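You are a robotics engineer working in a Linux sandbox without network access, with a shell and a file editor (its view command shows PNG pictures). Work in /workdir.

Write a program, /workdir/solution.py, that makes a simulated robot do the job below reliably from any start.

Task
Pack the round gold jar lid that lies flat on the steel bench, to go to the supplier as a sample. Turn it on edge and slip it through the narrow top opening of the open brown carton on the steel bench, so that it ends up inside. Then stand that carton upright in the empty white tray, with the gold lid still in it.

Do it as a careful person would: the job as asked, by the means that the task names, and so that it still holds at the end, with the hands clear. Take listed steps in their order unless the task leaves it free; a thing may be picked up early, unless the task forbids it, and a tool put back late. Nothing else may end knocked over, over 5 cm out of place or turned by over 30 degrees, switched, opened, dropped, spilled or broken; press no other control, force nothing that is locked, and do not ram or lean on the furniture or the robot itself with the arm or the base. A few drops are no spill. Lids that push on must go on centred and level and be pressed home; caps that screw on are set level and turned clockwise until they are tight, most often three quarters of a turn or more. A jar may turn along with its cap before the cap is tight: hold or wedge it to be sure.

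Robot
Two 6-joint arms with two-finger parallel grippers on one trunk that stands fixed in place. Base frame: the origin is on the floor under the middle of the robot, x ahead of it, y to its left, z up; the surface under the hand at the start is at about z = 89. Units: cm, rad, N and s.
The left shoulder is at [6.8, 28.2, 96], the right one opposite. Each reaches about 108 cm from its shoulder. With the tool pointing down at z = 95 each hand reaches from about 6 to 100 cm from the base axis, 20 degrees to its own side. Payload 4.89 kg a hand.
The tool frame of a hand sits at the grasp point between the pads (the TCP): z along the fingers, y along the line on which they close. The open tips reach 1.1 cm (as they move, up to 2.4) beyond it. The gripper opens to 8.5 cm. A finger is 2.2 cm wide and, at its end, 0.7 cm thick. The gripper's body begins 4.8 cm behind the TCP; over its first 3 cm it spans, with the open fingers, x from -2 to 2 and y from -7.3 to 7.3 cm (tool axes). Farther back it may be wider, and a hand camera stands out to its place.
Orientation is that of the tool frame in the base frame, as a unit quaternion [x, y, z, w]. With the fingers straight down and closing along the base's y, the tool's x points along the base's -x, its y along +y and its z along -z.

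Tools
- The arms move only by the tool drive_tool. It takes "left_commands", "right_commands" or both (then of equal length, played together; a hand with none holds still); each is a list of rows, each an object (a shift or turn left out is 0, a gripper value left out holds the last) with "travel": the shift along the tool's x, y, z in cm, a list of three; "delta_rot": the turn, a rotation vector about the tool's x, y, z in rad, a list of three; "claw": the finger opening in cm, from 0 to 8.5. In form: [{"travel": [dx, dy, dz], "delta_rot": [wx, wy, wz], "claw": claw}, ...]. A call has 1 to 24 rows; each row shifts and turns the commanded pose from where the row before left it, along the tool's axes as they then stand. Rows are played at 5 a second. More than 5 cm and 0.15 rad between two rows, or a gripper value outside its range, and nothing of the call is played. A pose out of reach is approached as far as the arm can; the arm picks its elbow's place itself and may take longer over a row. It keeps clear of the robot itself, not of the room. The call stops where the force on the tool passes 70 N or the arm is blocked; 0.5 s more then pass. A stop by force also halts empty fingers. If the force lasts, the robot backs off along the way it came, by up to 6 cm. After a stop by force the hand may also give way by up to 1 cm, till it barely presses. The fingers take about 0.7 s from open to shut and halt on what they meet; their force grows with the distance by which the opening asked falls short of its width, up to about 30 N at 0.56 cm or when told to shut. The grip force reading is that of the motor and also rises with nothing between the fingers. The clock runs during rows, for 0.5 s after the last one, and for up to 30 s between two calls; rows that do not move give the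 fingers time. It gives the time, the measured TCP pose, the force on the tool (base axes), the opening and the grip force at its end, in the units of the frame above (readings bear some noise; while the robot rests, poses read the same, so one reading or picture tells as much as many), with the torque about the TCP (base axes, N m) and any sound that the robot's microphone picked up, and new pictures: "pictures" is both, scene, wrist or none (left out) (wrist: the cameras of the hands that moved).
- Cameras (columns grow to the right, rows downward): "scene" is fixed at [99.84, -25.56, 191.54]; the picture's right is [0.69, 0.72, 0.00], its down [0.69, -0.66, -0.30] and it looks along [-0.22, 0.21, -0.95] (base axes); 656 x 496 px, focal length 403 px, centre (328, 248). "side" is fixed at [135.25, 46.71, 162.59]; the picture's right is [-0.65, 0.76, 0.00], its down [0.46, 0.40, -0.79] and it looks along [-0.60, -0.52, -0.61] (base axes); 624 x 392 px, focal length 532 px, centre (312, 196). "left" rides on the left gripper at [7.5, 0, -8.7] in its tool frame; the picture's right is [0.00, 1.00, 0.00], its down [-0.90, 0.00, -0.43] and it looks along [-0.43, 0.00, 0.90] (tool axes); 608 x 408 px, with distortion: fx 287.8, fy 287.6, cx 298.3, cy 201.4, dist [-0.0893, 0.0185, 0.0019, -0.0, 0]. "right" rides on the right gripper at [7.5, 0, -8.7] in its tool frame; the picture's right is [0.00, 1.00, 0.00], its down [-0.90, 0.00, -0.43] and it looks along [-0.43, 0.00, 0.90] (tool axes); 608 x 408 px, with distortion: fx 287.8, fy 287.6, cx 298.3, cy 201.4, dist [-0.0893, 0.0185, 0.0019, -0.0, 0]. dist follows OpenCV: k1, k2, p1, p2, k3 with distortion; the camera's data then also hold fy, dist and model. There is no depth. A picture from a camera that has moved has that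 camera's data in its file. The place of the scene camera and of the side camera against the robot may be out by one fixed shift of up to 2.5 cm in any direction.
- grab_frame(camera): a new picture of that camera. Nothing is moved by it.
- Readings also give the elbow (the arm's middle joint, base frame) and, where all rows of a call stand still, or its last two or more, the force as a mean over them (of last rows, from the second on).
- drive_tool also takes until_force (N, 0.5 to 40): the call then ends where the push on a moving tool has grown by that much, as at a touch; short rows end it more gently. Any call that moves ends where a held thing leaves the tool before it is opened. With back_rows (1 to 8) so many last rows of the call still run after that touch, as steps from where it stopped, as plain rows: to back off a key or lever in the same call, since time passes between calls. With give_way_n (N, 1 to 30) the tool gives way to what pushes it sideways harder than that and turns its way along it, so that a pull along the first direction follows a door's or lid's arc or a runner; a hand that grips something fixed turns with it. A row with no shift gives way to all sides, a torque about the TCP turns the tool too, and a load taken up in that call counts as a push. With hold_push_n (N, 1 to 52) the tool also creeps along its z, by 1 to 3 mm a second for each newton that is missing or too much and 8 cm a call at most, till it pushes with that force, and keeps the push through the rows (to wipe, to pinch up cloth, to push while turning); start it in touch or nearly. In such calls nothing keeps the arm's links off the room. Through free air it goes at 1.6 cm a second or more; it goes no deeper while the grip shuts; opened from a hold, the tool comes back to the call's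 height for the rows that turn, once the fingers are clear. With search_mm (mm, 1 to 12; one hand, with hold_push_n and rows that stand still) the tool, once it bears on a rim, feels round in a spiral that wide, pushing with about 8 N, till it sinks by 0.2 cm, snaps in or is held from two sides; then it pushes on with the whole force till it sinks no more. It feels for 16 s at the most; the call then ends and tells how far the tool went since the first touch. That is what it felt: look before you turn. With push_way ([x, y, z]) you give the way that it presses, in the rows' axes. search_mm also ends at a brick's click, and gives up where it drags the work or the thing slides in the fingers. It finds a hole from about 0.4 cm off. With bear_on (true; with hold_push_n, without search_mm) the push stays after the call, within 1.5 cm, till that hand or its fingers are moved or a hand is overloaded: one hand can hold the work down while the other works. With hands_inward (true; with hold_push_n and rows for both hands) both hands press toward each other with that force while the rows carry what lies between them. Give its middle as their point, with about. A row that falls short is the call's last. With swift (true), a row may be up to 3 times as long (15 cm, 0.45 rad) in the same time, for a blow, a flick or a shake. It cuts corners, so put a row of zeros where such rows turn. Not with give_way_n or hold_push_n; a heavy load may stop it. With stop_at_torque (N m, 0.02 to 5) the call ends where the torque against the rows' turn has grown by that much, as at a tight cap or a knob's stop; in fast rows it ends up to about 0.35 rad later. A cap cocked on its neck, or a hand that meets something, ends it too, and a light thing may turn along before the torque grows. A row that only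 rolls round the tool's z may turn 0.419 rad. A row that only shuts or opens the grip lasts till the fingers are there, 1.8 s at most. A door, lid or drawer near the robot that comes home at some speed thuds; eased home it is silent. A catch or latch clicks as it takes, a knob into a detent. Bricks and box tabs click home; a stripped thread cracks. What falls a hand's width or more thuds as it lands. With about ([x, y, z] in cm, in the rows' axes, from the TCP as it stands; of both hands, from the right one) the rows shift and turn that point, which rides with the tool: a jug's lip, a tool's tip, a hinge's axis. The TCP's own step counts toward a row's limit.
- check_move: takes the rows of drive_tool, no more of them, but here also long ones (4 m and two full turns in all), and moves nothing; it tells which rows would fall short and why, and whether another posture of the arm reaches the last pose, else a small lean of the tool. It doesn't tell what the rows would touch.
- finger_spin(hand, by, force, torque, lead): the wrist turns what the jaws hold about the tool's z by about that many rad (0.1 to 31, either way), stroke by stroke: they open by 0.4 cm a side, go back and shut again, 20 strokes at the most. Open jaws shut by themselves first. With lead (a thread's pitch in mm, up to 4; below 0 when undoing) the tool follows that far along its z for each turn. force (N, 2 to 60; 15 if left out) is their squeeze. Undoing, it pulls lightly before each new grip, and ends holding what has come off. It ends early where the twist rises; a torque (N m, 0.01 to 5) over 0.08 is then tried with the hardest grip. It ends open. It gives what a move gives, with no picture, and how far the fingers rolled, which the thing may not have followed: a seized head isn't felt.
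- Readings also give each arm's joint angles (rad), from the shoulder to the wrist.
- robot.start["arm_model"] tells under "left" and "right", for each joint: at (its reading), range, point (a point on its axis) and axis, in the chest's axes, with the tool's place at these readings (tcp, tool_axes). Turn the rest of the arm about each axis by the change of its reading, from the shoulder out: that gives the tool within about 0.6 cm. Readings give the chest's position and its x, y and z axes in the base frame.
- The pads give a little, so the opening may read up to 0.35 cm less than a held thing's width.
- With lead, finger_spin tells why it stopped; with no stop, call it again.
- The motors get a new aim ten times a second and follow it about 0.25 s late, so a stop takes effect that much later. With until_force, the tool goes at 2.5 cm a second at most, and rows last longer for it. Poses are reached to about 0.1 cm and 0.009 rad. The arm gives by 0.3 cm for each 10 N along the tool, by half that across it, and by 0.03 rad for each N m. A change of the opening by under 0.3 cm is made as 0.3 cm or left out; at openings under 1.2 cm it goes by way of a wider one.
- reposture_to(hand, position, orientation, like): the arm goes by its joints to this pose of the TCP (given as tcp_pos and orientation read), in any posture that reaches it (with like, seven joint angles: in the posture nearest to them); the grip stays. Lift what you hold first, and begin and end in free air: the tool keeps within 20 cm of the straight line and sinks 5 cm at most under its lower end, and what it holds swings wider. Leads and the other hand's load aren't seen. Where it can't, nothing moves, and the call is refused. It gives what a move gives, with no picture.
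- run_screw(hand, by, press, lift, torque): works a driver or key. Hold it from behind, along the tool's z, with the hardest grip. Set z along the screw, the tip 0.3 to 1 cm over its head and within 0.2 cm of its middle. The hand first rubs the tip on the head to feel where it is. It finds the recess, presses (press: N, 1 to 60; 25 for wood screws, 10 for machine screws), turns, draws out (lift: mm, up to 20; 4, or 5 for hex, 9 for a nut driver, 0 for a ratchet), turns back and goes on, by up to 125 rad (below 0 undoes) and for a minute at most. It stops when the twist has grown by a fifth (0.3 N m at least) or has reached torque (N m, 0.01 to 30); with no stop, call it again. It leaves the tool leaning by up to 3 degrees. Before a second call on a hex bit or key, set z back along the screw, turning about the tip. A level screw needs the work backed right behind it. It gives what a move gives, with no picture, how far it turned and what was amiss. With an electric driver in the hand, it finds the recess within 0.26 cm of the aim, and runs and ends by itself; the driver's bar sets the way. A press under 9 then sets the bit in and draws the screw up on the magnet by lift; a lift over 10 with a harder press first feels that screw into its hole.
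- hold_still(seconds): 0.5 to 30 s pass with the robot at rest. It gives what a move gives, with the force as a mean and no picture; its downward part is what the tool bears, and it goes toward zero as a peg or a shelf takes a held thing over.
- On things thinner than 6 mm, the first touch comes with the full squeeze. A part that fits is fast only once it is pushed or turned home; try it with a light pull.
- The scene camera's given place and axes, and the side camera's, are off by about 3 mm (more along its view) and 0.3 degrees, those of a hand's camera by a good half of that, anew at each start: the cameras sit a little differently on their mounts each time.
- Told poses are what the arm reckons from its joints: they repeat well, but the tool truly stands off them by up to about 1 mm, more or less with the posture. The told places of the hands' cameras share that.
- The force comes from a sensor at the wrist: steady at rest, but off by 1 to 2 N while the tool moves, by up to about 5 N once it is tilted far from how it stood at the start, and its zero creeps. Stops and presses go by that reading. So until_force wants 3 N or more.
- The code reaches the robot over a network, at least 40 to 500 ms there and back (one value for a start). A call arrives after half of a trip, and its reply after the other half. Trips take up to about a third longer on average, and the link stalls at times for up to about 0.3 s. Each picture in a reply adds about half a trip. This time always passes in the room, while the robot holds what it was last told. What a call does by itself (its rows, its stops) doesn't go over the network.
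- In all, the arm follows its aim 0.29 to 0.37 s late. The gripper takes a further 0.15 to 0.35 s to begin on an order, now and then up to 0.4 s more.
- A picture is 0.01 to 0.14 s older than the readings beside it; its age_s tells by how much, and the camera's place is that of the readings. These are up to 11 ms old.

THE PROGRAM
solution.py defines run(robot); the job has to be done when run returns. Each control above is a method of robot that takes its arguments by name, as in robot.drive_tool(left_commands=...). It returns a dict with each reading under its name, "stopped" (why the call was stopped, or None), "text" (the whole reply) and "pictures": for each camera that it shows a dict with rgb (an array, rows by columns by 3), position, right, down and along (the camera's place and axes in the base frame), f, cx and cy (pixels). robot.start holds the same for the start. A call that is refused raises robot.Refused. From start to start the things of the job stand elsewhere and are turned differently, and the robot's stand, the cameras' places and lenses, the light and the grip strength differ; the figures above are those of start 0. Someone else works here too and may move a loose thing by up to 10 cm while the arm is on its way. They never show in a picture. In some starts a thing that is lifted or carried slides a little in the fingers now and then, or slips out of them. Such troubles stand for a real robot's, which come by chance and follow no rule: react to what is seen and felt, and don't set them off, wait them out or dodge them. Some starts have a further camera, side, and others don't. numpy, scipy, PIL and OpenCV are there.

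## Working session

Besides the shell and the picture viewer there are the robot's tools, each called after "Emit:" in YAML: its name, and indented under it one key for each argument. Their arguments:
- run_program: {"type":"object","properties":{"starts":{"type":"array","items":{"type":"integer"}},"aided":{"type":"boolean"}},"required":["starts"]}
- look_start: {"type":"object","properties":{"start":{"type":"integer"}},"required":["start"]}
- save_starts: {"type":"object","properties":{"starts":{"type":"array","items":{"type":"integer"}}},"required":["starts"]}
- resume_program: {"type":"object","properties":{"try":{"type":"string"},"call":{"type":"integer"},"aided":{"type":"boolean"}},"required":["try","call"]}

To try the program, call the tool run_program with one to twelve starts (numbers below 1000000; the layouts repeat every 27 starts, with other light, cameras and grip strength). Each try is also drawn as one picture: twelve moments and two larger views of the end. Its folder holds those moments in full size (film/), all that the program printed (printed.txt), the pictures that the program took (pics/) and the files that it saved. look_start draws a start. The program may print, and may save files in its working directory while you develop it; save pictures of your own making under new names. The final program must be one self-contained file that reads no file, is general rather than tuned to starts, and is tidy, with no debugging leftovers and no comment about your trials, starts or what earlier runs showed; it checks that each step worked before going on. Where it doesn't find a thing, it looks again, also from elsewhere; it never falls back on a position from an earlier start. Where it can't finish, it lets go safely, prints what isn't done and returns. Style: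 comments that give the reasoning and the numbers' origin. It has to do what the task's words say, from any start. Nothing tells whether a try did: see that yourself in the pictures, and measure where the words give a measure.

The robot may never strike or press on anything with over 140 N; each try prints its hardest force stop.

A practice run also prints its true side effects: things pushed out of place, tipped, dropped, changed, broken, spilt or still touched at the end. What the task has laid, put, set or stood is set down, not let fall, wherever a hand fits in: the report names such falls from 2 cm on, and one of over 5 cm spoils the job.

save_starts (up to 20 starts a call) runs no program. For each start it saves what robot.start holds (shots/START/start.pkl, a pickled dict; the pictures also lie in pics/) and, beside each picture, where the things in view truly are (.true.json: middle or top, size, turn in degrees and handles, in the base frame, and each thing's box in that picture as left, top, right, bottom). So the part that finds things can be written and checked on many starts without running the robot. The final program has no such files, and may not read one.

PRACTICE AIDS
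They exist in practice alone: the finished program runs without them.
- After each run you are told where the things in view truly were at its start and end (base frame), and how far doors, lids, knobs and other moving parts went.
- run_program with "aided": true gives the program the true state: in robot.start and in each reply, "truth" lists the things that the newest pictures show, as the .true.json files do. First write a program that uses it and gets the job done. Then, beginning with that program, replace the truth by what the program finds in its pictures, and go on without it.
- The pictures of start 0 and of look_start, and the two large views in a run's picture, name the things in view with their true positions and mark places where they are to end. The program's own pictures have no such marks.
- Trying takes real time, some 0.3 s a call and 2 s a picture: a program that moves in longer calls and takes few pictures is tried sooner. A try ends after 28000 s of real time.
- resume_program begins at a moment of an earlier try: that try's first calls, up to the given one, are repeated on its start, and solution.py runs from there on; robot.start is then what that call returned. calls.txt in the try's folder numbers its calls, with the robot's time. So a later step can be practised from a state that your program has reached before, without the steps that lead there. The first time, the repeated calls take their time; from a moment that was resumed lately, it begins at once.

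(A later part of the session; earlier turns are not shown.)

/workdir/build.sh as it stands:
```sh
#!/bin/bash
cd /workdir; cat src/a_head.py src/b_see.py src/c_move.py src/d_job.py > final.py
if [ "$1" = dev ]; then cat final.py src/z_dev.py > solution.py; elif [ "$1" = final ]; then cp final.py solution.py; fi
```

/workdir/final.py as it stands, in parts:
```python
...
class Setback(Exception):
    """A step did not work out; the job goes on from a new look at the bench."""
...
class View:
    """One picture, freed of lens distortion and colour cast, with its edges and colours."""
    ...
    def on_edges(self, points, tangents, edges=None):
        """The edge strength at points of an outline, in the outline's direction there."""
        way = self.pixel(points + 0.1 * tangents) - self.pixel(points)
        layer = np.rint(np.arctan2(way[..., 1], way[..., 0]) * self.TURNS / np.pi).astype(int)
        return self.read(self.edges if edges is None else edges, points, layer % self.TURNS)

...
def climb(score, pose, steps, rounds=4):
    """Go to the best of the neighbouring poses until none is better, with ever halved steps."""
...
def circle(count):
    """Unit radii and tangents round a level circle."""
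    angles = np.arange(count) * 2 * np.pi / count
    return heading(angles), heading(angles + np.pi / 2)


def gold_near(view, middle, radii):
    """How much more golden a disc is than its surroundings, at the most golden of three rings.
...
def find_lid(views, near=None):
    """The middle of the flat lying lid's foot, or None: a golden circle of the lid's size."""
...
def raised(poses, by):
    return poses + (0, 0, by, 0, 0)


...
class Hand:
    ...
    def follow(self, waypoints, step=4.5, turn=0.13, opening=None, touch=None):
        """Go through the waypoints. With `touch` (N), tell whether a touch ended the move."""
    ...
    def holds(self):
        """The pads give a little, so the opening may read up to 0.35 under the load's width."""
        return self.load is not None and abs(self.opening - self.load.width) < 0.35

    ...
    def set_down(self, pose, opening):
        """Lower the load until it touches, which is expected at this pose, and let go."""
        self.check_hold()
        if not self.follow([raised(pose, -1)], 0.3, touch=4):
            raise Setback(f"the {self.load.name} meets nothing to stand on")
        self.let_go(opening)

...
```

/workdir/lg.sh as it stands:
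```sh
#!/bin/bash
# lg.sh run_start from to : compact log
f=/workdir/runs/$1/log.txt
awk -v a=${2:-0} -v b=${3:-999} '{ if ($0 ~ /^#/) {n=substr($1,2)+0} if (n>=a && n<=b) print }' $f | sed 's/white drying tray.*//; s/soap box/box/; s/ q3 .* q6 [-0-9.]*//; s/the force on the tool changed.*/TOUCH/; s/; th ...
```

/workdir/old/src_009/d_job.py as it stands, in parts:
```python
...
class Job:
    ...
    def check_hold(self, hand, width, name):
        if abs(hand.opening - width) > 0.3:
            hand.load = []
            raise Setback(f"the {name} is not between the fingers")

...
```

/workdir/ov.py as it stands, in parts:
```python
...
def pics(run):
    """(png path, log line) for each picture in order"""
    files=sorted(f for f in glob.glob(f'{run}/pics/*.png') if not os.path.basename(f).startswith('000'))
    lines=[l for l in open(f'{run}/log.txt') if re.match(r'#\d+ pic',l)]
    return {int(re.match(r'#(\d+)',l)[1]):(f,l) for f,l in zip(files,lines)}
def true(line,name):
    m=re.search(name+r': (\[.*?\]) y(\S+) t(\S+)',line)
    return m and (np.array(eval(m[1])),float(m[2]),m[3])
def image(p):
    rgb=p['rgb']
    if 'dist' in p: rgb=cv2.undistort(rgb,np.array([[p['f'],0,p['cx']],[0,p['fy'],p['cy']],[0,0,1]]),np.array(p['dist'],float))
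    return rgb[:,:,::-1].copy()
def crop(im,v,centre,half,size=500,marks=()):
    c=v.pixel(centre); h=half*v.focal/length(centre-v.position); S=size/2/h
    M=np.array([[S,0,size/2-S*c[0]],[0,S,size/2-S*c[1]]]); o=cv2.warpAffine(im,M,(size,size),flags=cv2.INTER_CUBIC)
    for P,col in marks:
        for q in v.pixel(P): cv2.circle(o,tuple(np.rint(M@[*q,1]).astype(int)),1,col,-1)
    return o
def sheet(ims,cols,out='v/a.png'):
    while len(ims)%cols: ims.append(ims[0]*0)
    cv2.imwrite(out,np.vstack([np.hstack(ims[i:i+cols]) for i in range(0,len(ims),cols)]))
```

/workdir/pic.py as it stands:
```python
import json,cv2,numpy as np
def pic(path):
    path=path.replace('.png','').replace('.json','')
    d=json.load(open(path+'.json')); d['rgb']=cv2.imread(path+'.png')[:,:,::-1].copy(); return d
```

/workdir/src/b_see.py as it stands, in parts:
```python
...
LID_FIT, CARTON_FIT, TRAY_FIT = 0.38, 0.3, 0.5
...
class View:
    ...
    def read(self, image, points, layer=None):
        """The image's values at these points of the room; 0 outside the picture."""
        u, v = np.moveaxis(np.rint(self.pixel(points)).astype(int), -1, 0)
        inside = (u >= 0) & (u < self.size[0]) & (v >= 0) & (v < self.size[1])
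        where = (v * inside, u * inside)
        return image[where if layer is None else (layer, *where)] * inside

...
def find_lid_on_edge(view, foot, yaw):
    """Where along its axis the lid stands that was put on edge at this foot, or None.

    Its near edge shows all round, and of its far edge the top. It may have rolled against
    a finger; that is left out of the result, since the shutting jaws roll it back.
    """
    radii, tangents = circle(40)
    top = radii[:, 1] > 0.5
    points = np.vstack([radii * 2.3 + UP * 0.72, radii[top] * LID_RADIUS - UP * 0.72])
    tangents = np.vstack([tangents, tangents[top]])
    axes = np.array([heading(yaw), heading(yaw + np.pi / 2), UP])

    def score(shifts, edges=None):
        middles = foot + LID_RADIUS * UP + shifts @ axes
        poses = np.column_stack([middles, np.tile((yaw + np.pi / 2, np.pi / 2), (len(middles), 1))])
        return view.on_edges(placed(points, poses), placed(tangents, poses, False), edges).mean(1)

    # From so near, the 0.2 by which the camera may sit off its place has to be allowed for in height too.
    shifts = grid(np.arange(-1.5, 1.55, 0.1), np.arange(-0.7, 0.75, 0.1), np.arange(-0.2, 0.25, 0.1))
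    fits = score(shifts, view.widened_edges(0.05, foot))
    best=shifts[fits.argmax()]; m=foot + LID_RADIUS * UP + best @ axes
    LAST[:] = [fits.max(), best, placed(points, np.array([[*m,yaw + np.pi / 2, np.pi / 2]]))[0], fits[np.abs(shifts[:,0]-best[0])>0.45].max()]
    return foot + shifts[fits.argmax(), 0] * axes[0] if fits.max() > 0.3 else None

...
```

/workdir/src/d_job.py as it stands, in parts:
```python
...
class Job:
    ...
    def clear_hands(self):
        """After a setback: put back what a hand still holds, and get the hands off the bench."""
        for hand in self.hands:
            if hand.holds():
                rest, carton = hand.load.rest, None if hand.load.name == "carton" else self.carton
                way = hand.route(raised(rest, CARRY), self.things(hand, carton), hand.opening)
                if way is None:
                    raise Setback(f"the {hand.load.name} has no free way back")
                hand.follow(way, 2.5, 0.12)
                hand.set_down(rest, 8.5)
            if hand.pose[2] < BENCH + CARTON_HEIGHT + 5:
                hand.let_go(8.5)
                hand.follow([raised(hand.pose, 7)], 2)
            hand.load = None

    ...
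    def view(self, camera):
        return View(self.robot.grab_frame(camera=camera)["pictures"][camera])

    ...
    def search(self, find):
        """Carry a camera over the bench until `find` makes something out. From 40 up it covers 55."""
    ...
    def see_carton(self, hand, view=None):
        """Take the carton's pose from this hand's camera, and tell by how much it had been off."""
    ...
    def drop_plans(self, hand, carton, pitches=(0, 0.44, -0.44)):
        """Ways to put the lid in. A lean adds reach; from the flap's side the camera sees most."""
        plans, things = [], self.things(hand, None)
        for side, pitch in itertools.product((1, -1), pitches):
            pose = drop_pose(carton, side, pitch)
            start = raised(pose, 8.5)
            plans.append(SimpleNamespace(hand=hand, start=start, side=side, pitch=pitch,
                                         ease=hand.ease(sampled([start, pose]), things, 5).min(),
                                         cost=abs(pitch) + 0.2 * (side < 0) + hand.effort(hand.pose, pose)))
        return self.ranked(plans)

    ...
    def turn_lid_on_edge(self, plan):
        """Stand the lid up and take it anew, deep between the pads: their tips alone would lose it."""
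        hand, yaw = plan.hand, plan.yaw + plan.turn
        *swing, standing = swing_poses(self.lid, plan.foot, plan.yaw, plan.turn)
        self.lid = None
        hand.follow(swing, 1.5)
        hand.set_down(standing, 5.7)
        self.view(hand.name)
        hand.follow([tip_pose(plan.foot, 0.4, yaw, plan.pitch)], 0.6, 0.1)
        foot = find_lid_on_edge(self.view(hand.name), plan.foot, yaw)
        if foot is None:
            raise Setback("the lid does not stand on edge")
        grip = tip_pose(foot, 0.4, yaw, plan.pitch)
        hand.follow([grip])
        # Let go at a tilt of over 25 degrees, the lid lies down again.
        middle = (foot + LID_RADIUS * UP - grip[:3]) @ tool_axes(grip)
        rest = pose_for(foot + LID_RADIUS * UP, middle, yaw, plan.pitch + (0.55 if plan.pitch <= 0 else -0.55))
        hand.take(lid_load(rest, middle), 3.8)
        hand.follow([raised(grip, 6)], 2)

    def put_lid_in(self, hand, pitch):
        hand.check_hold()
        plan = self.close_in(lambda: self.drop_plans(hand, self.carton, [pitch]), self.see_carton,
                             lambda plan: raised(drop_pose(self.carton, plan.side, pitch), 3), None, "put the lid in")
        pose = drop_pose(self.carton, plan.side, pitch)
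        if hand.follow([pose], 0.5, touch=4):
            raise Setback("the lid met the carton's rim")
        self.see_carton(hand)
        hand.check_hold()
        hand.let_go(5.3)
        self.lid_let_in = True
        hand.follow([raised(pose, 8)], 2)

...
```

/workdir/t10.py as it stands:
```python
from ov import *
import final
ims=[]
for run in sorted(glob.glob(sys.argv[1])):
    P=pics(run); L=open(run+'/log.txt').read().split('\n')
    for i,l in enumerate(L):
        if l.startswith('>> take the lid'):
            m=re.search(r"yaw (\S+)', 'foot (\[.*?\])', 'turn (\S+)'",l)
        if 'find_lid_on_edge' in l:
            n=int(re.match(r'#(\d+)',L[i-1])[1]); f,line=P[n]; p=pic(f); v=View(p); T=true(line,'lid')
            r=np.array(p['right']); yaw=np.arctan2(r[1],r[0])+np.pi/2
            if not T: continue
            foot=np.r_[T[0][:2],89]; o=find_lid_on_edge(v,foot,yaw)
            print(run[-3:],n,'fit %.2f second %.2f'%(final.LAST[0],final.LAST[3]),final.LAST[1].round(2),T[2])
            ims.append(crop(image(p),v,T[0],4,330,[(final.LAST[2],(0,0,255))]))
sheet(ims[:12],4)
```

View /workdir/v/a.png

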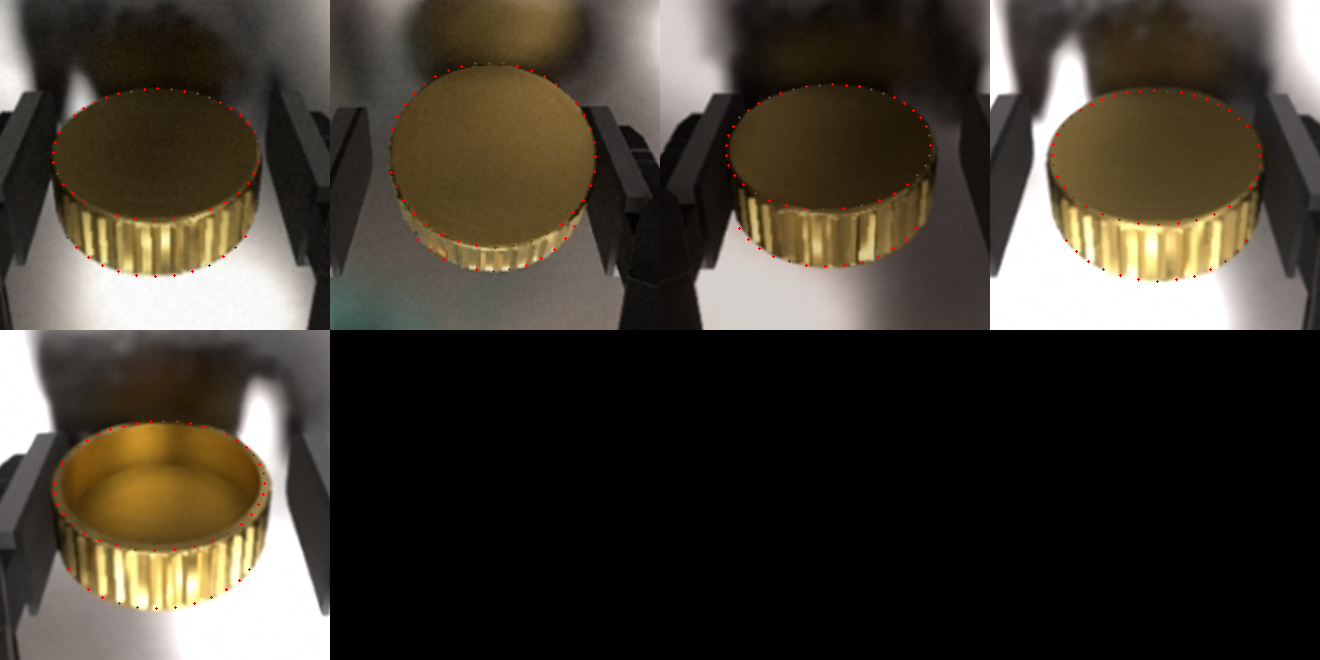

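```bash
cd /workdir && python3 - <<'E'
p='src/b_see.py'; s=open(p).read()
s=s.replace("np.arange(-0.2, 0.25, 0.1))","np.arange(-0.3, 0.35, 0.1))").replace("if fits.max() > 0.3 else","if fits.max() > LID_FIT else")
open(p,'w').write(s)
p='src/d_job.py'; s=open(p).read()
s=s.replace('''        hand.set_down(standing, 5.7)
        self.view(hand.name)
''','''        hand.set_down(standing, 5.7)
''')
s=s.replace('''        self.see_carton(hand)
        hand.check_hold()
''','''        if self.see_carton(hand) > 1:
            raise Setback("the carton is no longer under the lid")
        hand.check_hold()
''')
s=s.replace('''            if hand.holds():
                rest, carton''','''            if hand.holds():
                hand.follow([raised(hand.pose, 4)], 1.5)
                rest, carton''')
s=s.replace("start = raised(pose, 8.5)","start = raised(pose, 7)")
open(p,'w').write(s)
E
./build.sh dev
cat > sm.py <<'E'
import sys,glob,re
for run in sorted(glob.glob('/workdir/runs/'+sys.argv[1])):
    L=open(run+'/log.txt').read().split('\n'); o=[]; last=''
    for i,l in enumerate(L):
        if l.startswith('#'): last=l
        if l.startswith('!!'): o.append(last.split()[0]+' '+l[11:60])
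        if 'find_' in l and ' None' in l and 'find_lid ' not in l and 'find_tray' not in l: o.append(last.split()[0]+l.split()[0]+'None')
        m=re.search(r'err \[(\S+), (\S+)\]',l)
        if m and 'pic s' not in last and max(abs(float(m[1])),abs(float(m[2])))>.6 and 'tray' not in l: o.append(f'{last.split()[0]} {l.split()[0]} err {m[1]},{m[2]}')
        if 'on_edge' in l and 'shift' in l:
            m=re.search(r'shift (\S+) f(\S+) true \[([^,]*)',l)
            if m: o.append(f'edge d{float(m[1])-float(m[3]):.2f} f{m[2]}')
    print(run.split('/')[-1],'; '.join(o))
E
```

```text
(no output)
```

Emit:
run_program:
  starts: [200,201,202,203,204,205,206,207,208,209,210,211]
  aided: true

```text
start 200: the program ran to its end; ended at 118 s after 56 calls; force stops 0; side effects: none; picture: runs/011_start200/film.png
truly, at the start (base frame, cm): lid middle [75.0, 18.6, 89.7], turned -90.0 degrees; box top [77.2, -0.4, 89.4], turned -5.0 degrees; soap box middle [77.2, -0.4, 94.0], turned -5.0 degrees; white drying tray top [95.2, -42.0, 89.4], turned 8.0 degrees; batch card middle [69.0, -41.0, 89.0], turned -87.0 degrees; soap box flap middle [77.5, 3.0, 100.7], turned to 135.0 degrees (shut 0.0, open 135.0); drying tray middle [95.2, -42.0, 90.1], turned 8.0 degrees
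truly, at the end (base frame, cm): box top [92.0, -42.6, 89.8], turned -26.0 degrees; soap box middle [92.0, -42.6, 94.4], turned -26.0 degrees; white drying tray top [95.2, -42.0, 89.4], turned 8.0 degrees; batch card middle [69.0, -41.0, 89.0], turned -87.0 degrees
truly, parts that move: soap box flap turns from 0 (shut) to 135 (open) degrees: 135 at the start, 135 to 135 on the way, 135 at the end; soap cutter handle turns from 0 (shut) to 74 (open) degrees: 74 at the start, 74 to 74 on the way, 74 at the end; eleventh wire peg turns from 0 (shut) to 360 (open) degrees: -0 at the start, -0 to -0 on the way, -0 at the end; ninth wire peg turns from 0 (shut) to 360 (open) degrees: 0 at the start, 0 to 0 on the way, 0 at the end
Done: the lid is in the carton, which stands in the tray.

start 201: the program ran to its end; ended at 110 s after 57 calls; force stops 0; side effects: none; picture: runs/011_start201/film.png
truly, at the start (base frame, cm): lid middle [75.0, 20.4, 89.7], turned -90.0 degrees; box top [58.4, -14.9, 89.4], turned 87.0 degrees; soap box middle [58.4, -14.9, 94.0], turned 87.0 degrees; white drying tray top [82.4, -4.5, 89.4], turned 12.0 degrees; soap box flap middle [54.9, -14.7, 100.7], turned to 135.0 degrees (shut 0.0, open 135.0); batch card middle [69.0, -41.0, 89.0], turned -87.0 degrees; drying tray middle [82.4, -4.5, 90.1], turned 12.0 degrees
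truly, at the end (base frame, cm): lid middle [78.4, -4.5, 92.2], turned -93.0 degrees; box top [78.4, -5.5, 89.8], turned 87.0 degrees; soap box middle [78.4, -5.5, 94.4], turned 87.0 degrees; white drying tray top [82.4, -4.5, 89.4], turned 12.0 degrees; batch card middle [69.0, -41.0, 89.0], turned -87.0 degrees
truly, parts that move: soap box flap turns from 0 (shut) to 135 (open) degrees: 135 at the start, 135 to 135 on the way, 135 at the end; soap cutter handle turns from 0 (shut) to 74 (open) degrees: 74 at the start, 74 to 74 on the way, 74 at the end; eleventh wire peg turns from 0 (shut) to 360 (open) degrees: -0 at the start, -0 to -0 on the way, -0 at the end; tenth wire peg turns from 0 (shut) to 360 (open) degrees: -0 at the start, -0 to -0 on the way, -0 at the end; ninth wire peg turns from 0 (shut) to 360 (open) degrees: 0 at the start, 0 to 0 on the way, 0 at the end; eighth wire peg turns from 0 (shut) to 360 (open) degrees: -0 at the start, -0 to -0 on the way, -0 at the end
Done: the lid is in the carton, which stands in the tray.

start 202: the program ran to its end; ended at 91 s after 56 calls; force stops 0; side effects: none; picture: runs/011_start202/film.png
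truly, at the start (base frame, cm): lid middle [70.0, 26.4, 89.7], turned -90.0 degrees; box top [54.5, 22.3, 89.4], turned -40.0 degrees; soap box middle [54.5, 22.3, 94.0], turned -40.0 degrees; white drying tray top [88.2, -29.7, 89.4], turned -6.0 degrees; soap box flap middle [56.7, 25.0, 100.7], turned to 135.0 degrees (shut 0.0, open 135.0); batch card middle [64.0, -36.0, 89.0], turned -87.0 degrees; drying tray middle [88.2, -29.7, 90.1], turned -6.0 degrees
truly, at the end (base frame, cm): lid middle [85.2, -30.2, 92.1], turned 141.0 degrees; box top [84.7, -29.4, 89.8], turned -39.0 degrees; soap box middle [84.7, -29.4, 94.4], turned -39.0 degrees; white drying tray top [88.2, -29.7, 89.4], turned -6.0 degrees; batch card middle [64.0, -36.0, 89.0], turned -87.0 degrees
truly, parts that move: soap box flap turns from 0 (shut) to 135 (open) degrees: 135 at the start, 135 to 135 on the way, 135 at the end; soap cutter handle turns from 0 (shut) to 74 (open) degrees: 74 at the start, 74 to 74 on the way, 74 at the end; eleventh wire peg turns from 0 (shut) to 360 (open) degrees: -0 at the start, -0 to -0 on the way, -0 at the end; ninth wire peg turns from 0 (shut) to 360 (open) degrees: 0 at the start, 0 to 0 on the way, 0 at the end; sixth wire peg turns from 0 (shut) to 360 (open) degrees: 0 at the start, 0 to 0 on the way, 0 at the end; fifth wire peg turns from 0 (shut) to 360 (open) degrees: 0 at the start, 0 to 0 on the way, 0 at the end
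Done: the lid is in the carton, which stands in the tray.

start 203: the program ran to its end; ended at 195 s after 112 calls; force stops 0; side effects: none; picture: runs/011_start203/film.png
truly, at the start (base frame, cm): lid middle [67.9, 20.0, 89.7], turned -90.0 degrees; box top [48.9, 19.3, 89.4], turned 108.0 degrees; soap box middle [48.9, 19.3, 94.0], turned 108.0 degrees; white drying tray top [68.3, -9.3, 89.4], turned -129.0 degrees; soap box flap middle [45.6, 18.2, 100.7], turned to 135.0 degrees (shut 0.0, open 135.0); drying tray middle [68.3, -9.3, 90.1], turned -129.0 degrees; soap cutter handle middle [91.5, 50.0, 104.9], turned to 74.0 degrees (shut 0.0, open 74.0); batch card middle [59.0, -36.0, 89.0], turned -87.0 degrees
truly, at the end (base frame, cm): lid middle [70.5, -7.7, 92.2], turned -91.0 degrees; box top [70.4, -7.3, 89.8], turned 89.0 degrees; soap box middle [70.4, -7.3, 94.4], turned 89.0 degrees; white drying tray top [68.3, -9.3, 89.4], turned -129.0 degrees; batch card middle [59.0, -36.0, 89.0], turned -87.0 degrees; soap cutter handle middle [91.5, 50.0, 104.9], turned to 74.0 degrees (shut 0.0, open 74.0)
truly, parts that move: soap box flap turns from 0 (shut) to 135 (open) degrees: 135 at the start, 135 to 135 on the way, 135 at the end; soap cutter handle turns from 0 (shut) to 74 (open) degrees: 74 at the start, 74 to 74 on the way, 74 at the end
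Setback: the left hand did not arrive: stopped in row 3 (left hand): the held thing left the tool; the commanded pose is now the measured one
Setback: things are not where they should be to take the lid
Setback: things are not where they should be to take the lid
Done: the lid is in the carton, which stands in the tray.

start 204: the program ran to its end; ended at 96 s after 58 calls; force stops 0; side effects: none; picture: runs/011_start204/film.png
truly, at the start (base frame, cm): lid middle [73.0, 20.0, 89.7], turned -90.0 degrees; box top [74.3, 3.0, 89.4], turned -98.0 degrees; soap box middle [74.3, 3.0, 94.0], turned -98.0 degrees; white drying tray top [86.3, -24.8, 89.4], turned 68.0 degrees; batch card middle [64.0, -36.0, 89.0], turned -87.0 degrees; drying tray middle [86.3, -24.8, 90.1], turned 68.0 degrees; soap box flap middle [77.7, 2.5, 100.7], turned to 135.0 degrees (shut 0.0, open 135.0)
truly, at the end (base frame, cm): lid middle [85.4, -25.5, 92.1], turned 82.0 degrees; box top [86.4, -24.9, 89.8], turned -98.0 degrees; soap box middle [86.4, -24.9, 94.4], turned -98.0 degrees; white drying tray top [86.3, -24.8, 89.4], turned 68.0 degrees; batch card middle [64.0, -36.0, 89.0], turned -87.0 degrees
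truly, parts that move: soap box flap turns from 0 (shut) to 135 (open) degrees: 135 at the start, 135 to 135 on the way, 135 at the end; soap cutter handle turns from 0 (shut) to 74 (open) degrees: 74 at the start, 74 to 74 on the way, 74 at the end
Done: the lid is in the carton, which stands in the tray.

start 205: the program ran to its end; ended at 95 s after 55 calls; force stops 0; side effects: none; picture: runs/011_start205/film.png
truly, at the start (base frame, cm): lid middle [65.0, 26.4, 89.7], turned -90.0 degrees; box top [46.9, 30.0, 89.4], turned 125.0 degrees; soap box middle [46.9, 30.0, 94.0], turned 125.0 degrees; white drying tray top [84.7, -30.5, 89.4], turned 48.0 degrees; soap box flap middle [44.0, 28.0, 100.7], turned to 135.0 degrees (shut 0.0, open 135.0); batch card middle [59.0, -36.0, 89.0], turned -87.0 degrees
truly, at the end (base frame, cm): lid middle [86.9, -28.7, 92.1], turned 125.0 degrees; box top [87.4, -27.8, 89.8], turned 125.0 degrees; soap box middle [87.4, -27.8, 94.4], turned 125.0 degrees; white drying tray top [84.7, -30.5, 89.4], turned 48.0 degrees; batch card middle [59.0, -36.0, 89.0], turned -87.0 degrees; soap box flap middle [84.5, -29.8, 101.1], turned to 135.0 degrees (shut 0.0, open 135.0); soap cutter handle middle [91.4, 50.0, 104.9], turned to 74.0 degrees (shut 0.0, open 74.0)
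truly, parts that move: soap box flap turns from 0 (shut) to 135 (open) degrees: 135 at the start, 135 to 135 on the way, 135 at the end; soap cutter handle turns from 0 (shut) to 74 (open) degrees: 74 at the start, 74 to 74 on the way, 74 at the end; ninth wire peg turns from 0 (shut) to 360 (open) degrees: 0 at the start, 0 to 0 on the way, 0 at the end
Done: the lid is in the carton, which stands in the tray.

start 206: the program ran to its end; ended at 144 s after 73 calls; force stops 0; side effects: none; picture: runs/011_start206/film.png
truly, at the start (base frame, cm): lid middle [65.0, 32.1, 89.7], turned -90.0 degrees; box top [63.5, 14.5, 89.4], turned 124.0 degrees; soap box middle [63.5, 14.5, 94.0], turned 124.0 degrees; white drying tray top [75.4, -11.9, 89.4], turned -89.0 degrees; soap box flap middle [60.6, 12.6, 100.7], turned to 135.0 degrees (shut 0.0, open 135.0); batch card middle [59.0, -31.0, 89.0], turned -87.0 degrees; drying tray middle [75.4, -11.9, 90.1], turned -89.0 degrees; eleventh wire peg middle [99.1, 40.2, 113.8], turned to -0.0 degrees (shut 0.0, open 360.0); soap cutter handle middle [91.4, 55.0, 104.9], turned to 74.0 degrees (shut 0.0, open 74.0); tenth wire peg middle [99.1, 43.0, 113.8], turned to -0.0 degrees (shut 0.0, open 360.0); ninth wire peg middle [99.1, 45.9, 113.8], turned to 0.0 degrees (shut 0.0, open 360.0)
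truly, at the end (base frame, cm): lid middle [76.3, -9.6, 92.1], turned -174.0 degrees; box top [75.2, -9.0, 89.8], turned -176.0 degrees; soap box middle [75.2, -9.0, 94.4], turned -176.0 degrees; white drying tray top [75.4, -11.9, 89.4], turned -90.0 degrees; batch card middle [59.0, -31.0, 89.0], turned -87.0 degrees
truly, parts that move: soap box flap turns from 0 (shut) to 135 (open) degrees: 135 at the start, 135 to 135 on the way, 135 at the end; eleventh wire peg turns from 0 (shut) to 360 (open) degrees: -0 at the start, -0 to -0 on the way, -0 at the end; soap cutter handle turns from 0 (shut) to 74 (open) degrees: 74 at the start, 74 to 74 on the way, 74 at the end; tenth wire peg turns from 0 (shut) to 360 (open) degrees: -0 at the start, -0 to -0 on the way, -0 at the end; ninth wire peg turns from 0 (shut) to 360 (open) degrees: 0 at the start, 0 to 0 on the way, 0 at the end; eighth wire peg turns from 0 (shut) to 360 (open) degrees: -0 at the start, -0 to -0 on the way, -0 at the end
Setback: the left hand did not arrive: stopped in row 14 (left hand): the held thing left the tool; the commanded pose is now the measured one
Done: the lid is in the carton, which stands in the tray.

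start 207: the program ran to its end; ended at 120 s after 57 calls; force stops 0; side effects: none; picture: runs/011_start207/film.png
truly, at the start (base frame, cm): lid middle [70.0, 25.2, 89.7], turned -90.0 degrees; box top [56.3, 32.2, 89.4], turned -7.0 degrees; soap box middle [56.3, 32.2, 94.0], turned -7.0 degrees; white drying tray top [88.3, -20.1, 89.4], turned 42.0 degrees; soap box flap middle [56.7, 35.6, 100.7], turned to 135.0 degrees (shut 0.0, open 135.0); batch card middle [64.0, -36.0, 89.0], turned -87.0 degrees
truly, at the end (base frame, cm): lid middle [88.8, -19.9, 92.1], turned -6.0 degrees; box top [88.0, -20.3, 89.8], turned -8.0 degrees; soap box middle [88.0, -20.3, 94.4], turned -8.0 degrees; white drying tray top [88.3, -20.1, 89.4], turned 42.0 degrees; batch card middle [64.0, -36.0, 89.0], turned -87.0 degrees
truly, parts that move: soap box flap turns from 0 (shut) to 135 (open) degrees: 135 at the start, 135 to 135 on the way, 135 at the end; soap cutter handle turns from 0 (shut) to 74 (open) degrees: 74 at the start, 74 to 74 on the way, 74 at the end; eleventh wire peg turns from 0 (shut) to 360 (open) degrees: -0 at the start, -0 to -0 on the way, -0 at the end; tenth wire peg turns from 0 (shut) to 360 (open) degrees: -0 at the start, -0 to -0 on the way, -0 at the end; ninth wire peg turns from 0 (shut) to 360 (open) degrees: 0 at the start, 0 to 0 on the way, 0 at the end; eighth wire peg turns from 0 (shut) to 360 (open) degrees: -0 at the start, -0 to -0 on the way, -0 at the end
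Done: the lid is in the carton, which stands in the tray.

start 208: the program ran to its end; ended at 104 s after 57 calls; force stops 0; side effects: none; picture: runs/011_start208/film.png
truly, at the start (base frame, cm): lid middle [70.0, 18.5, 89.7], turned -90.0 degrees; box top [50.7, -15.4, 89.4], turned 132.0 degrees; soap box middle [50.7, -15.4, 94.0], turned 132.0 degrees; white drying tray top [77.3, -6.9, 89.4], turned -44.0 degrees; soap box flap middle [48.1, -17.7, 100.7], turned to 135.0 degrees (shut 0.0, open 135.0); batch card middle [64.0, -41.0, 89.0], turned -87.0 degrees; drying tray middle [77.3, -6.9, 90.1], turned -44.0 degrees
truly, at the end (base frame, cm): lid middle [75.0, -5.4, 92.2], turned 132.0 degrees; box top [74.7, -4.9, 89.8], turned 132.0 degrees; soap box middle [74.7, -4.9, 94.4], turned 132.0 degrees; white drying tray top [77.3, -6.9, 89.4], turned -44.0 degrees; batch card middle [64.0, -41.0, 89.0], turned -87.0 degrees
truly, parts that move: soap box flap turns from 0 (shut) to 135 (open) degrees: 135 at the start, 135 to 135 on the way, 135 at the end; soap cutter handle turns from 0 (shut) to 74 (open) degrees: 74 at the start, 74 to 74 on the way, 74 at the end; eleventh wire peg turns from 0 (shut) to 360 (open) degrees: -0 at the start, -0 to -0 on the way, -0 at the end; tenth wire peg turns from 0 (shut) to 360 (open) degrees: -0 at the start, -0 to -0 on the way, -0 at the end; ninth wire peg turns from 0 (shut) to 360 (open) degrees: 0 at the start, 0 to 0 on the way, 0 at the end; eighth wire peg turns from 0 (shut) to 360 (open) degrees: -0 at the start, -0 to -0 on the way, -0 at the end
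Done: the lid is in the carton, which stands in the tray.

start 209: the program ran to its end; ended at 120 s after 55 calls; force stops 0; side effects: none; picture: runs/011_start209/film.png
truly, at the start (base frame, cm): lid middle [70.0, 29.6, 89.7], turned -90.0 degrees; box top [52.9, -0.7, 89.4], turned -157.0 degrees; soap box middle [52.9, -0.7, 94.0], turned -157.0 degrees; white drying tray top [87.6, -21.8, 89.4], turned 52.0 degrees; soap box flap middle [54.3, -3.9, 100.7], turned to 135.0 degrees (shut 0.0, open 135.0); batch card middle [64.0, -31.0, 89.0], turned -87.0 degrees
truly, at the end (base frame, cm): lid middle [85.9, -24.3, 92.2], turned 141.0 degrees; box top [85.6, -24.1, 89.8], turned -157.0 degrees; soap box middle [85.6, -24.1, 94.4], turned -157.0 degrees; white drying tray top [87.6, -21.8, 89.4], turned 52.0 degrees; batch card middle [64.0, -31.0, 89.0], turned -87.0 degrees
truly, parts that move: soap box flap turns from 0 (shut) to 135 (open) degrees: 135 at the start, 135 to 135 on the way, 135 at the end; soap cutter handle turns from 0 (shut) to 74 (open) degrees: 74 at the start, 74 to 74 on the way, 74 at the end; eleventh wire peg turns from 0 (shut) to 360 (open) degrees: -0 at the start, -0 to -0 on the way, -0 at the end; tenth wire peg turns from 0 (shut) to 360 (open) degrees: -0 at the start, -0 to -0 on the way, -0 at the end; ninth wire peg turns from 0 (shut) to 360 (open) degrees: 0 at the start, 0 to 0 on the way, 0 at the end; sixth wire peg turns from 0 (shut) to 360 (open) degrees: 0 at the start, 0 to 0 on the way, 0 at the end; fifth wire peg turns from 0 (shut) to 360 (open) degrees: 0 at the start, 0 to 0 on the way, 0 at the end
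Done: the lid is in the carton, which stands in the tray.

start 210: the program ran to its end; ended at 120 s after 68 calls; force stops 0; side effects: none; picture: runs/011_start210/film.png
truly, at the start (base frame, cm): lid middle [75.0, 23.3, 89.7], turned -90.0 degrees; box top [66.7, 27.7, 89.4], turned -175.0 degrees; soap box middle [66.7, 27.7, 94.0], turned -175.0 degrees; white drying tray top [83.2, -2.7, 89.4], turned 53.0 degrees; soap box flap middle [67.0, 24.2, 100.7], turned to 135.0 degrees (shut 0.0, open 135.0); batch card middle [69.0, -36.0, 89.0], turned -87.0 degrees; drying tray middle [83.2, -2.7, 90.1], turned 53.0 degrees
truly, at the end (base frame, cm): lid middle [82.2, -6.3, 92.1], turned -174.0 degrees; box top [81.1, -5.6, 89.8], turned -174.0 degrees; soap box middle [81.1, -5.6, 94.4], turned -174.0 degrees; white drying tray top [83.2, -2.7, 89.4], turned 53.0 degrees; batch card middle [69.0, -36.0, 89.0], turned -87.0 degrees
truly, parts that move: soap box flap turns from 0 (shut) to 135 (open) degrees: 135 at the start, 135 to 135 on the way, 135 at the end; eleventh wire peg turns from 0 (shut) to 360 (open) degrees: -0 at the start, -0 to -0 on the way, -0 at the end; soap cutter handle turns from 0 (shut) to 74 (open) degrees: 74 at the start, 74 to 74 on the way, 74 at the end; tenth wire peg turns from 0 (shut) to 360 (open) degrees: -0 at the start, -0 to -0 on the way, -0 at the end; ninth wire peg turns from 0 (shut) to 360 (open) degrees: 0 at the start, 0 to 0 on the way, 0 at the end; eighth wire peg turns from 0 (shut) to 360 (open) degrees: -0 at the start, -0 to -0 on the way, -0 at the end; seventh wire peg turns from 0 (shut) to 360 (open) degrees: -0 at the start, -0 to -0 on the way, -0 at the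 end; sixth wire peg turns from 0 (shut) to 360 (open) degrees: 0 at the start, 0 to 0 on the way, 0 at the end
Done: the lid is in the carton, which stands in the tray.

start 211: the program ran to its end; ended at 92 s after 55 calls; force stops 0; side effects: none; picture: runs/011_start211/film.png
truly, at the start (base frame, cm): lid middle [61.8, 20.0, 89.7], turned -90.0 degrees; box top [54.9, 1.5, 89.4], turned 163.0 degrees; soap box middle [54.9, 1.5, 94.0], turned 163.0 degrees; white drying tray top [78.8, -30.8, 89.4], turned -98.0 degrees; soap box flap middle [53.9, -1.8, 100.7], turned to 135.0 degrees (shut 0.0, open 135.0); batch card middle [59.0, -36.0, 89.0], turned -87.0 degrees; drying tray middle [78.8, -30.8, 90.1], turned -98.0 degrees
truly, at the end (base frame, cm): lid middle [80.0, -28.3, 92.2], turned 163.0 degrees; box top [79.0, -27.9, 89.8], turned 163.0 degrees; soap box middle [79.0, -27.9, 94.4], turned 163.0 degrees; white drying tray top [78.8, -30.8, 89.4], turned -98.0 degrees; soap box flap middle [78.0, -31.2, 101.1], turned to 135.0 degrees (shut 0.0, open 135.0); batch card middle [59.0, -36.0, 89.0], turned -87.0 degrees; soap cutter handle middle [91.5, 50.0, 104.9], turned to 74.0 degrees (shut 0.0, open 74.0)
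truly, parts that move: soap box flap turns from 0 (shut) to 135 (open) degrees: 135 at the start, 135 to 135 on the way, 135 at the end; soap cutter handle turns from 0 (shut) to 74 (open) degrees: 74 at the start, 74 to 74 on the way, 74 at the end; eleventh wire peg turns from 0 (shut) to 360 (open) degrees: -0 at the start, -0 to -0 on the way, -0 at the end; tenth wire peg turns from 0 (shut) to 360 (open) degrees: -0 at the start, -0 to -0 on the way, -0 at the end; ninth wire peg turns from 0 (shut) to 360 (open) degrees: 0 at the start, 0 to 0 on the way, 0 at the end
Done: the lid is in the carton, which stands in the tray.
```

```bash
cd /workdir && python3 sm.py '011*'; ./lg.sh 011_start203 22 80 | grep -v "find_tray\|find_cutter\|pic side\|find_carton\|>> look" | sed 's/ box:.*//; s/ F\[.*\]//' | cut -c1-110
```

```text
011_start200 edge d0.44 f0.48
011_start201 edge d-0.20 f0.64
011_start202 edge d0.08 f0.61
011_start203 edge d0.13 f0.58; #26 the left hand did not arrive: stopped in row 3 (l; #40 things are not where they should be to take the l; #54 things are not where they should be to take the l; edge d0.22 f0.62
011_start204 edge d0.18 f0.68
011_start205 edge d0.36 f0.63
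011_start206 #18 the left hand did not arrive: stopped in row 14 (; edge d0.00 f0.59
011_start207 edge d0.12 f0.67
011_start208 edge d0.12 f0.68
011_start209 edge d0.19 f0.62
011_start210 edge d0.20 f0.68
011_start211 edge d0.10 f0.67
#22 t36.5 left n6 p[68.08, 19.9, 91.53] o5.72 g0.1   
#23 pic left lid: [67.6, 20.0, 91.4] y-15.0 t90
    find_lid_on_edge [68.05, 19.76, 89.0] shift 0.20 f0.58 true [0.07, -0.5, 2.4]
#24 t37.9 left n1 p[68.08, 19.77, 91.55] o5.72 g0.0   
#25 t40.5 left n3 p[68.09, 19.76, 91.56] o4.64 g40.3   
#26 t41.9 left n3 p[68.0, 19.78, 97.57] o3.53 g0.0  stopped in row 3 (left hand): the held thing left the tool
!! SETBACK the left hand did not arrive: stopped in row 3 (left hand): the held thing left the tool
#27 t43.7 left n3 p[68.03, 19.78, 97.55] o8.53 g0.0   
#28 t45.2 left n4 p[67.97, 19.77, 104.56] o8.53 g0.0   
#29 t49.1 left n15 p[54.14, 44.84, 128.16] o8.53 g0.2   
#30 pic scene lid: [70.8, 30.5, 89.7] y59.0 t180
#31 pic right lid: [70.8, 30.5, 89.7] y59.0 t180
#32 pic left lid: [70.8, 30.5, 89.7] y59.0 t180
    find_lid [70.5, 29.6, 89.0] err [-0.3, -0.9]
#34 t54.0 left n9 p[52.76, 13.15, 108.18] o8.53 g0.0   
#35 pic left lid: [70.8, 30.5, 89.7] y59.0 t180
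>> take the lid 25 ('left', 'yaw 5.2', 'foot [66.1, 38.6, 89.0]', 'turn -0.7', 'pitch 0.0', 'ease 3.5')
#36 t60.8 left n24 p[54.59, 32.46, 108.12] o6.98 g0.0   
#37 t63.1 left n8 p[68.7, 33.3, 99.13] o6.98 g0.1   
#38 pic left lid: [70.8, 30.5, 89.7] y59.0 t180
    find_lid [70.95, 30.6, 89.0] err [0.15, 0.1]
>> take the lid 22 ('left', 'yaw 5.0', 'foot [67.9, 40.1, 89.0]', 'turn -0.7', 'pitch 0.0', 'ease 3.5')
#39 t64.9 left n2 p[69.75, 34.56, 99.22] o6.98 g0.0   
#40 pic left lid: [70.8, 30.5, 89.7] y59.0 t180
    find_lid None
!! SETBACK things are not where they should be to take the lid
#41 t67.0 left n3 p[69.76, 34.56, 99.21] o8.53 g0.1   
#42 t68.6 left n4 p[69.75, 34.57, 106.23] o8.53 g0.1   
#43 t73.7 left n22 p[54.02, 44.89, 128.04] o8.53 g0.1   
#44 pic scene lid: [70.8, 30.5, 89.7] y59.0 t180
#45 pic right lid: [70.8, 30.5, 89.7] y59.0 t180
#46 pic left lid: [70.8, 30.5, 89.7] y59.0 t180
    find_lid [70.45, 29.65, 89.0] err [-0.35, -0.85]
#48 t80.6 left n13 p[46.71, 13.03, 108.33] o8.53 g0.1   
#49 pic left lid: [70.8, 30.5, 89.7] y59.0 t180
>> take the lid 42 ('left', 'yaw 5.2', 'foot [68.3, 34.1, 89.0]', 'turn -1.4', 'pitch 0.0', 'ease 3.5')
#50 t87.3 left n24 p[62.67, 27.88, 108.45] o7.06 g0.1   
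#51 t90.5 left n12 p[68.64, 33.26, 99.09] o6.98 g0.1   
#52 pic left lid: [70.8, 30.5, 89.7] y59.0 t180
    find_lid [70.95, 30.6, 89.0] err [0.15, 0.1]
>> take the lid 40 ('left', 'yaw 5.0', 'foot [69.4, 35.4, 89.0]', 'turn -1.4', 'pitch 0.0', 'ease 3.5')
#53 t92.3 left n2 p[69.69, 34.57, 99.17] o6.98 g0.0   
#54 pic left lid: [70.8, 30.5, 89.7] y59.0 t180
    find_lid None
!! SETBACK things are not where they should be to take the lid
#55 t94.4 left n3 p[69.68, 34.56, 99.18] o8.53 g0.1   
#56 t96.0 left n4 p[69.68, 34.56, 106.2] o8.53 g0.1   
#57 t101.2 left n22 p[53.95, 44.95, 127.99] o8.53 g0.0   
#58 pic scene lid: [70.8, 30.5, 89.7] y59.0 t180
#59 pic right lid: [70.8, 30.5, 89.7] y59.0 t180
#60 pic left lid: [70.8, 30.5, 89.7] y59.0 t180
    find_lid [70.5, 29.6, 89.0] err [-0.3, -0.9]
#62 t107.1 left n9 p[52.7, 12.96, 108.39] o8.53 g0.0   
#63 pic left lid: [70.8, 30.5, 89.7] y59.0 t180
>> take the lid 19 ('left', 'yaw 5.2', 'foot [66.1, 38.6, 89.0]', 'turn -0.7', 'pitch 0.0', 'ease 3.5')
#64 t114.9 left n24 p[54.54, 32.46, 108.31] o7.06 g0.1   
#65 t117.5 left n8 p[68.64, 33.27, 99.14] o6.98 g0.0   
#66 pic left lid: [70.8, 30.5, 89.7] y59.0 t180
    find_lid [70.95, 30.65, 89.0] err [0.15, 0.15]
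>> take the lid 14 ('left', 'yaw 5.3', 'foot [65.4, 38.9, 89.0]', 'turn -0.7', 'pitch 0.0', 'ease 3.5')
#67 t119.7 left n2 p[68.67, 34.05, 99.26] o7.06 g0.2   
#68 pic left lid: [70.8, 30.5, 89.7] y59.0 t180
    find_lid [70.9, 30.65, 89.0] err [0.1, 0.15]
#69 t121.3 left n3 p[70.28, 31.59, 93.08] o6.98 g0.0   
#70 pic left lid: [70.8, 30.5, 89.7] y59.0 t180
    find_lid [70.95, 30.7, 89.0] err [0.15, 0.2]
#71 t123.2 left n4 p[70.33, 31.6, 91.55] o6.98 g0.0   
#72 t125.3 left n7 p[70.36, 31.61, 90.79] o7.06 g0.4  stopped in row 7 (left hand): TOUCH
#73 t126.2 left n1 p[70.34, 31.59, 91.08] o7.06 g0.1   
#74 t128.2 left n3 p[70.35, 31.6, 91.09] o4.72 g34.4   
#75 t133.8 left n24 p[65.26, 38.58, 94.53] o4.72 g33.7   
#76 t135.9 left n6 p[65.25, 37.49, 93.98] o4.72 g33.6   
#77 t138.0 left n9 p[65.23, 37.5, 92.54] o4.72 g33.3  stopped in row 8 (left hand): TOUCH
#78 t139.7 left n3 p[65.23, 37.5, 92.55] o5.72 g0.1   
#79 t141.7 left n6 p[65.33, 38.97, 91.49] o5.72 g0.0   
#80 pic left lid: [65.0, 38.9, 91.4] y-6.0 t90
    find_lid_on_edge [65.33, 38.64, 89.0] shift 0.30 f0.62 true [0.08, -0.35, 2.4]
```

```bash
cd /workdir && python3 t10.py 'runs/011*'; cat > t11.py <<'E'
from ov import *
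import final
ims=[]
P=pics('runs/011_start203')
for n in (38,40,54,68,70,30):
    f,l=P[n]; p=pic(f); v=View(p); T=true(l,'lid'); r,tg=circle(32); top=np.r_[T[0][:2],90.4]
    s,fit=climb(lambda s:v.on_edges(s[:,None]+r*2.3,tg).mean(1),top,(.2,.2,0),3)
    print(n,(s-top).round(2),round(fit,2),round(gold_near(v,s,r),3),[v.read(v.gold,s+r*2.35*k).mean().round(3) for k in (.5,.85,.97,1.5)],np.median(v.read(v.gold,s+r*2.35*1.5)),find_lid([v],T[0]))
    ims.append(crop(image(p),v,T[0],5,330,[(s+r*2.3,(0,0,255))]))
sheet(ims,3,'v/b.png')
E
python3 t11.py
```

```text
200 22 fit 0.48 second 0.39 [ 0.4 -0.   0.1] 90
201 24 fit 0.64 second 0.44 [-0.2  0.2  0.3] 90
202 22 fit 0.61 second 0.45 [ 0.1 -0.  -0.3] 90
203 23 fit 0.59 second 0.39 [0.2 0.2 0.3] 90
203 80 fit 0.62 second 0.49 [0.2 0.3 0.3] 90
204 25 fit 0.68 second 0.44 [0.  0.1 0.2] 90
205 21 fit 0.63 second 0.47 [ 0.2 -0.   0.1] 90
206 41 fit 0.59 second 0.45 [ 0.  -0.1 -0.3] 90
207 23 fit 0.67 second 0.54 [ 0.  -0.2  0.2] 90
208 25 fit 0.68 second 0.53 [0.2 0.1 0.1] 90
209 22 fit 0.62 second 0.52 [ 0.2 -0.   0.2] 90
210 36 fit 0.69 second 0.49 [ 0.2 -0.1  0.1] 90
211 22 fit 0.67 second 0.55 [ 0.  -0.  -0.2] 90
38 [0.15 0.1  0.  ] 0.69 0.216 [np.float32(0.216), np.float32(-0.034), np.float32(-0.153), np.float32(-0.298)] -0.47289926 [70.95 30.6  89.  ]
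40 [0.25 0.05 0.  ] 0.7 -0.044 [np.float32(-0.044), np.float32(-0.103), np.float32(-0.126), np.float32(-0.356)] -0.45484436 None
54 [0.2  0.05 0.  ] 0.7 -0.031 [np.float32(-0.031), np.float32(-0.079), np.float32(-0.147), np.float32(-0.338)] -0.43635032 None
68 [0.1  0.15 0.  ] 0.69 0.108 [np.float32(0.108), np.float32(0.093), np.float32(0.025), np.float32(-0.136)] -0.18840547 [70.9  30.65 89.  ]
70 [0.15 0.2  0.  ] 0.66 0.192 [np.float32(0.156), np.float32(0.192), np.float32(0.172), np.float32(-0.032)] -0.047473 [70.95 30.7  89.  ]
30 [ 0.95 -0.6   0.  ] 0.7 0.232 [np.float32(0.232), np.float32(0.214), np.float32(0.15), np.float32(-0.035)] -0.03707221 [71.75 29.9  89.  ]
```

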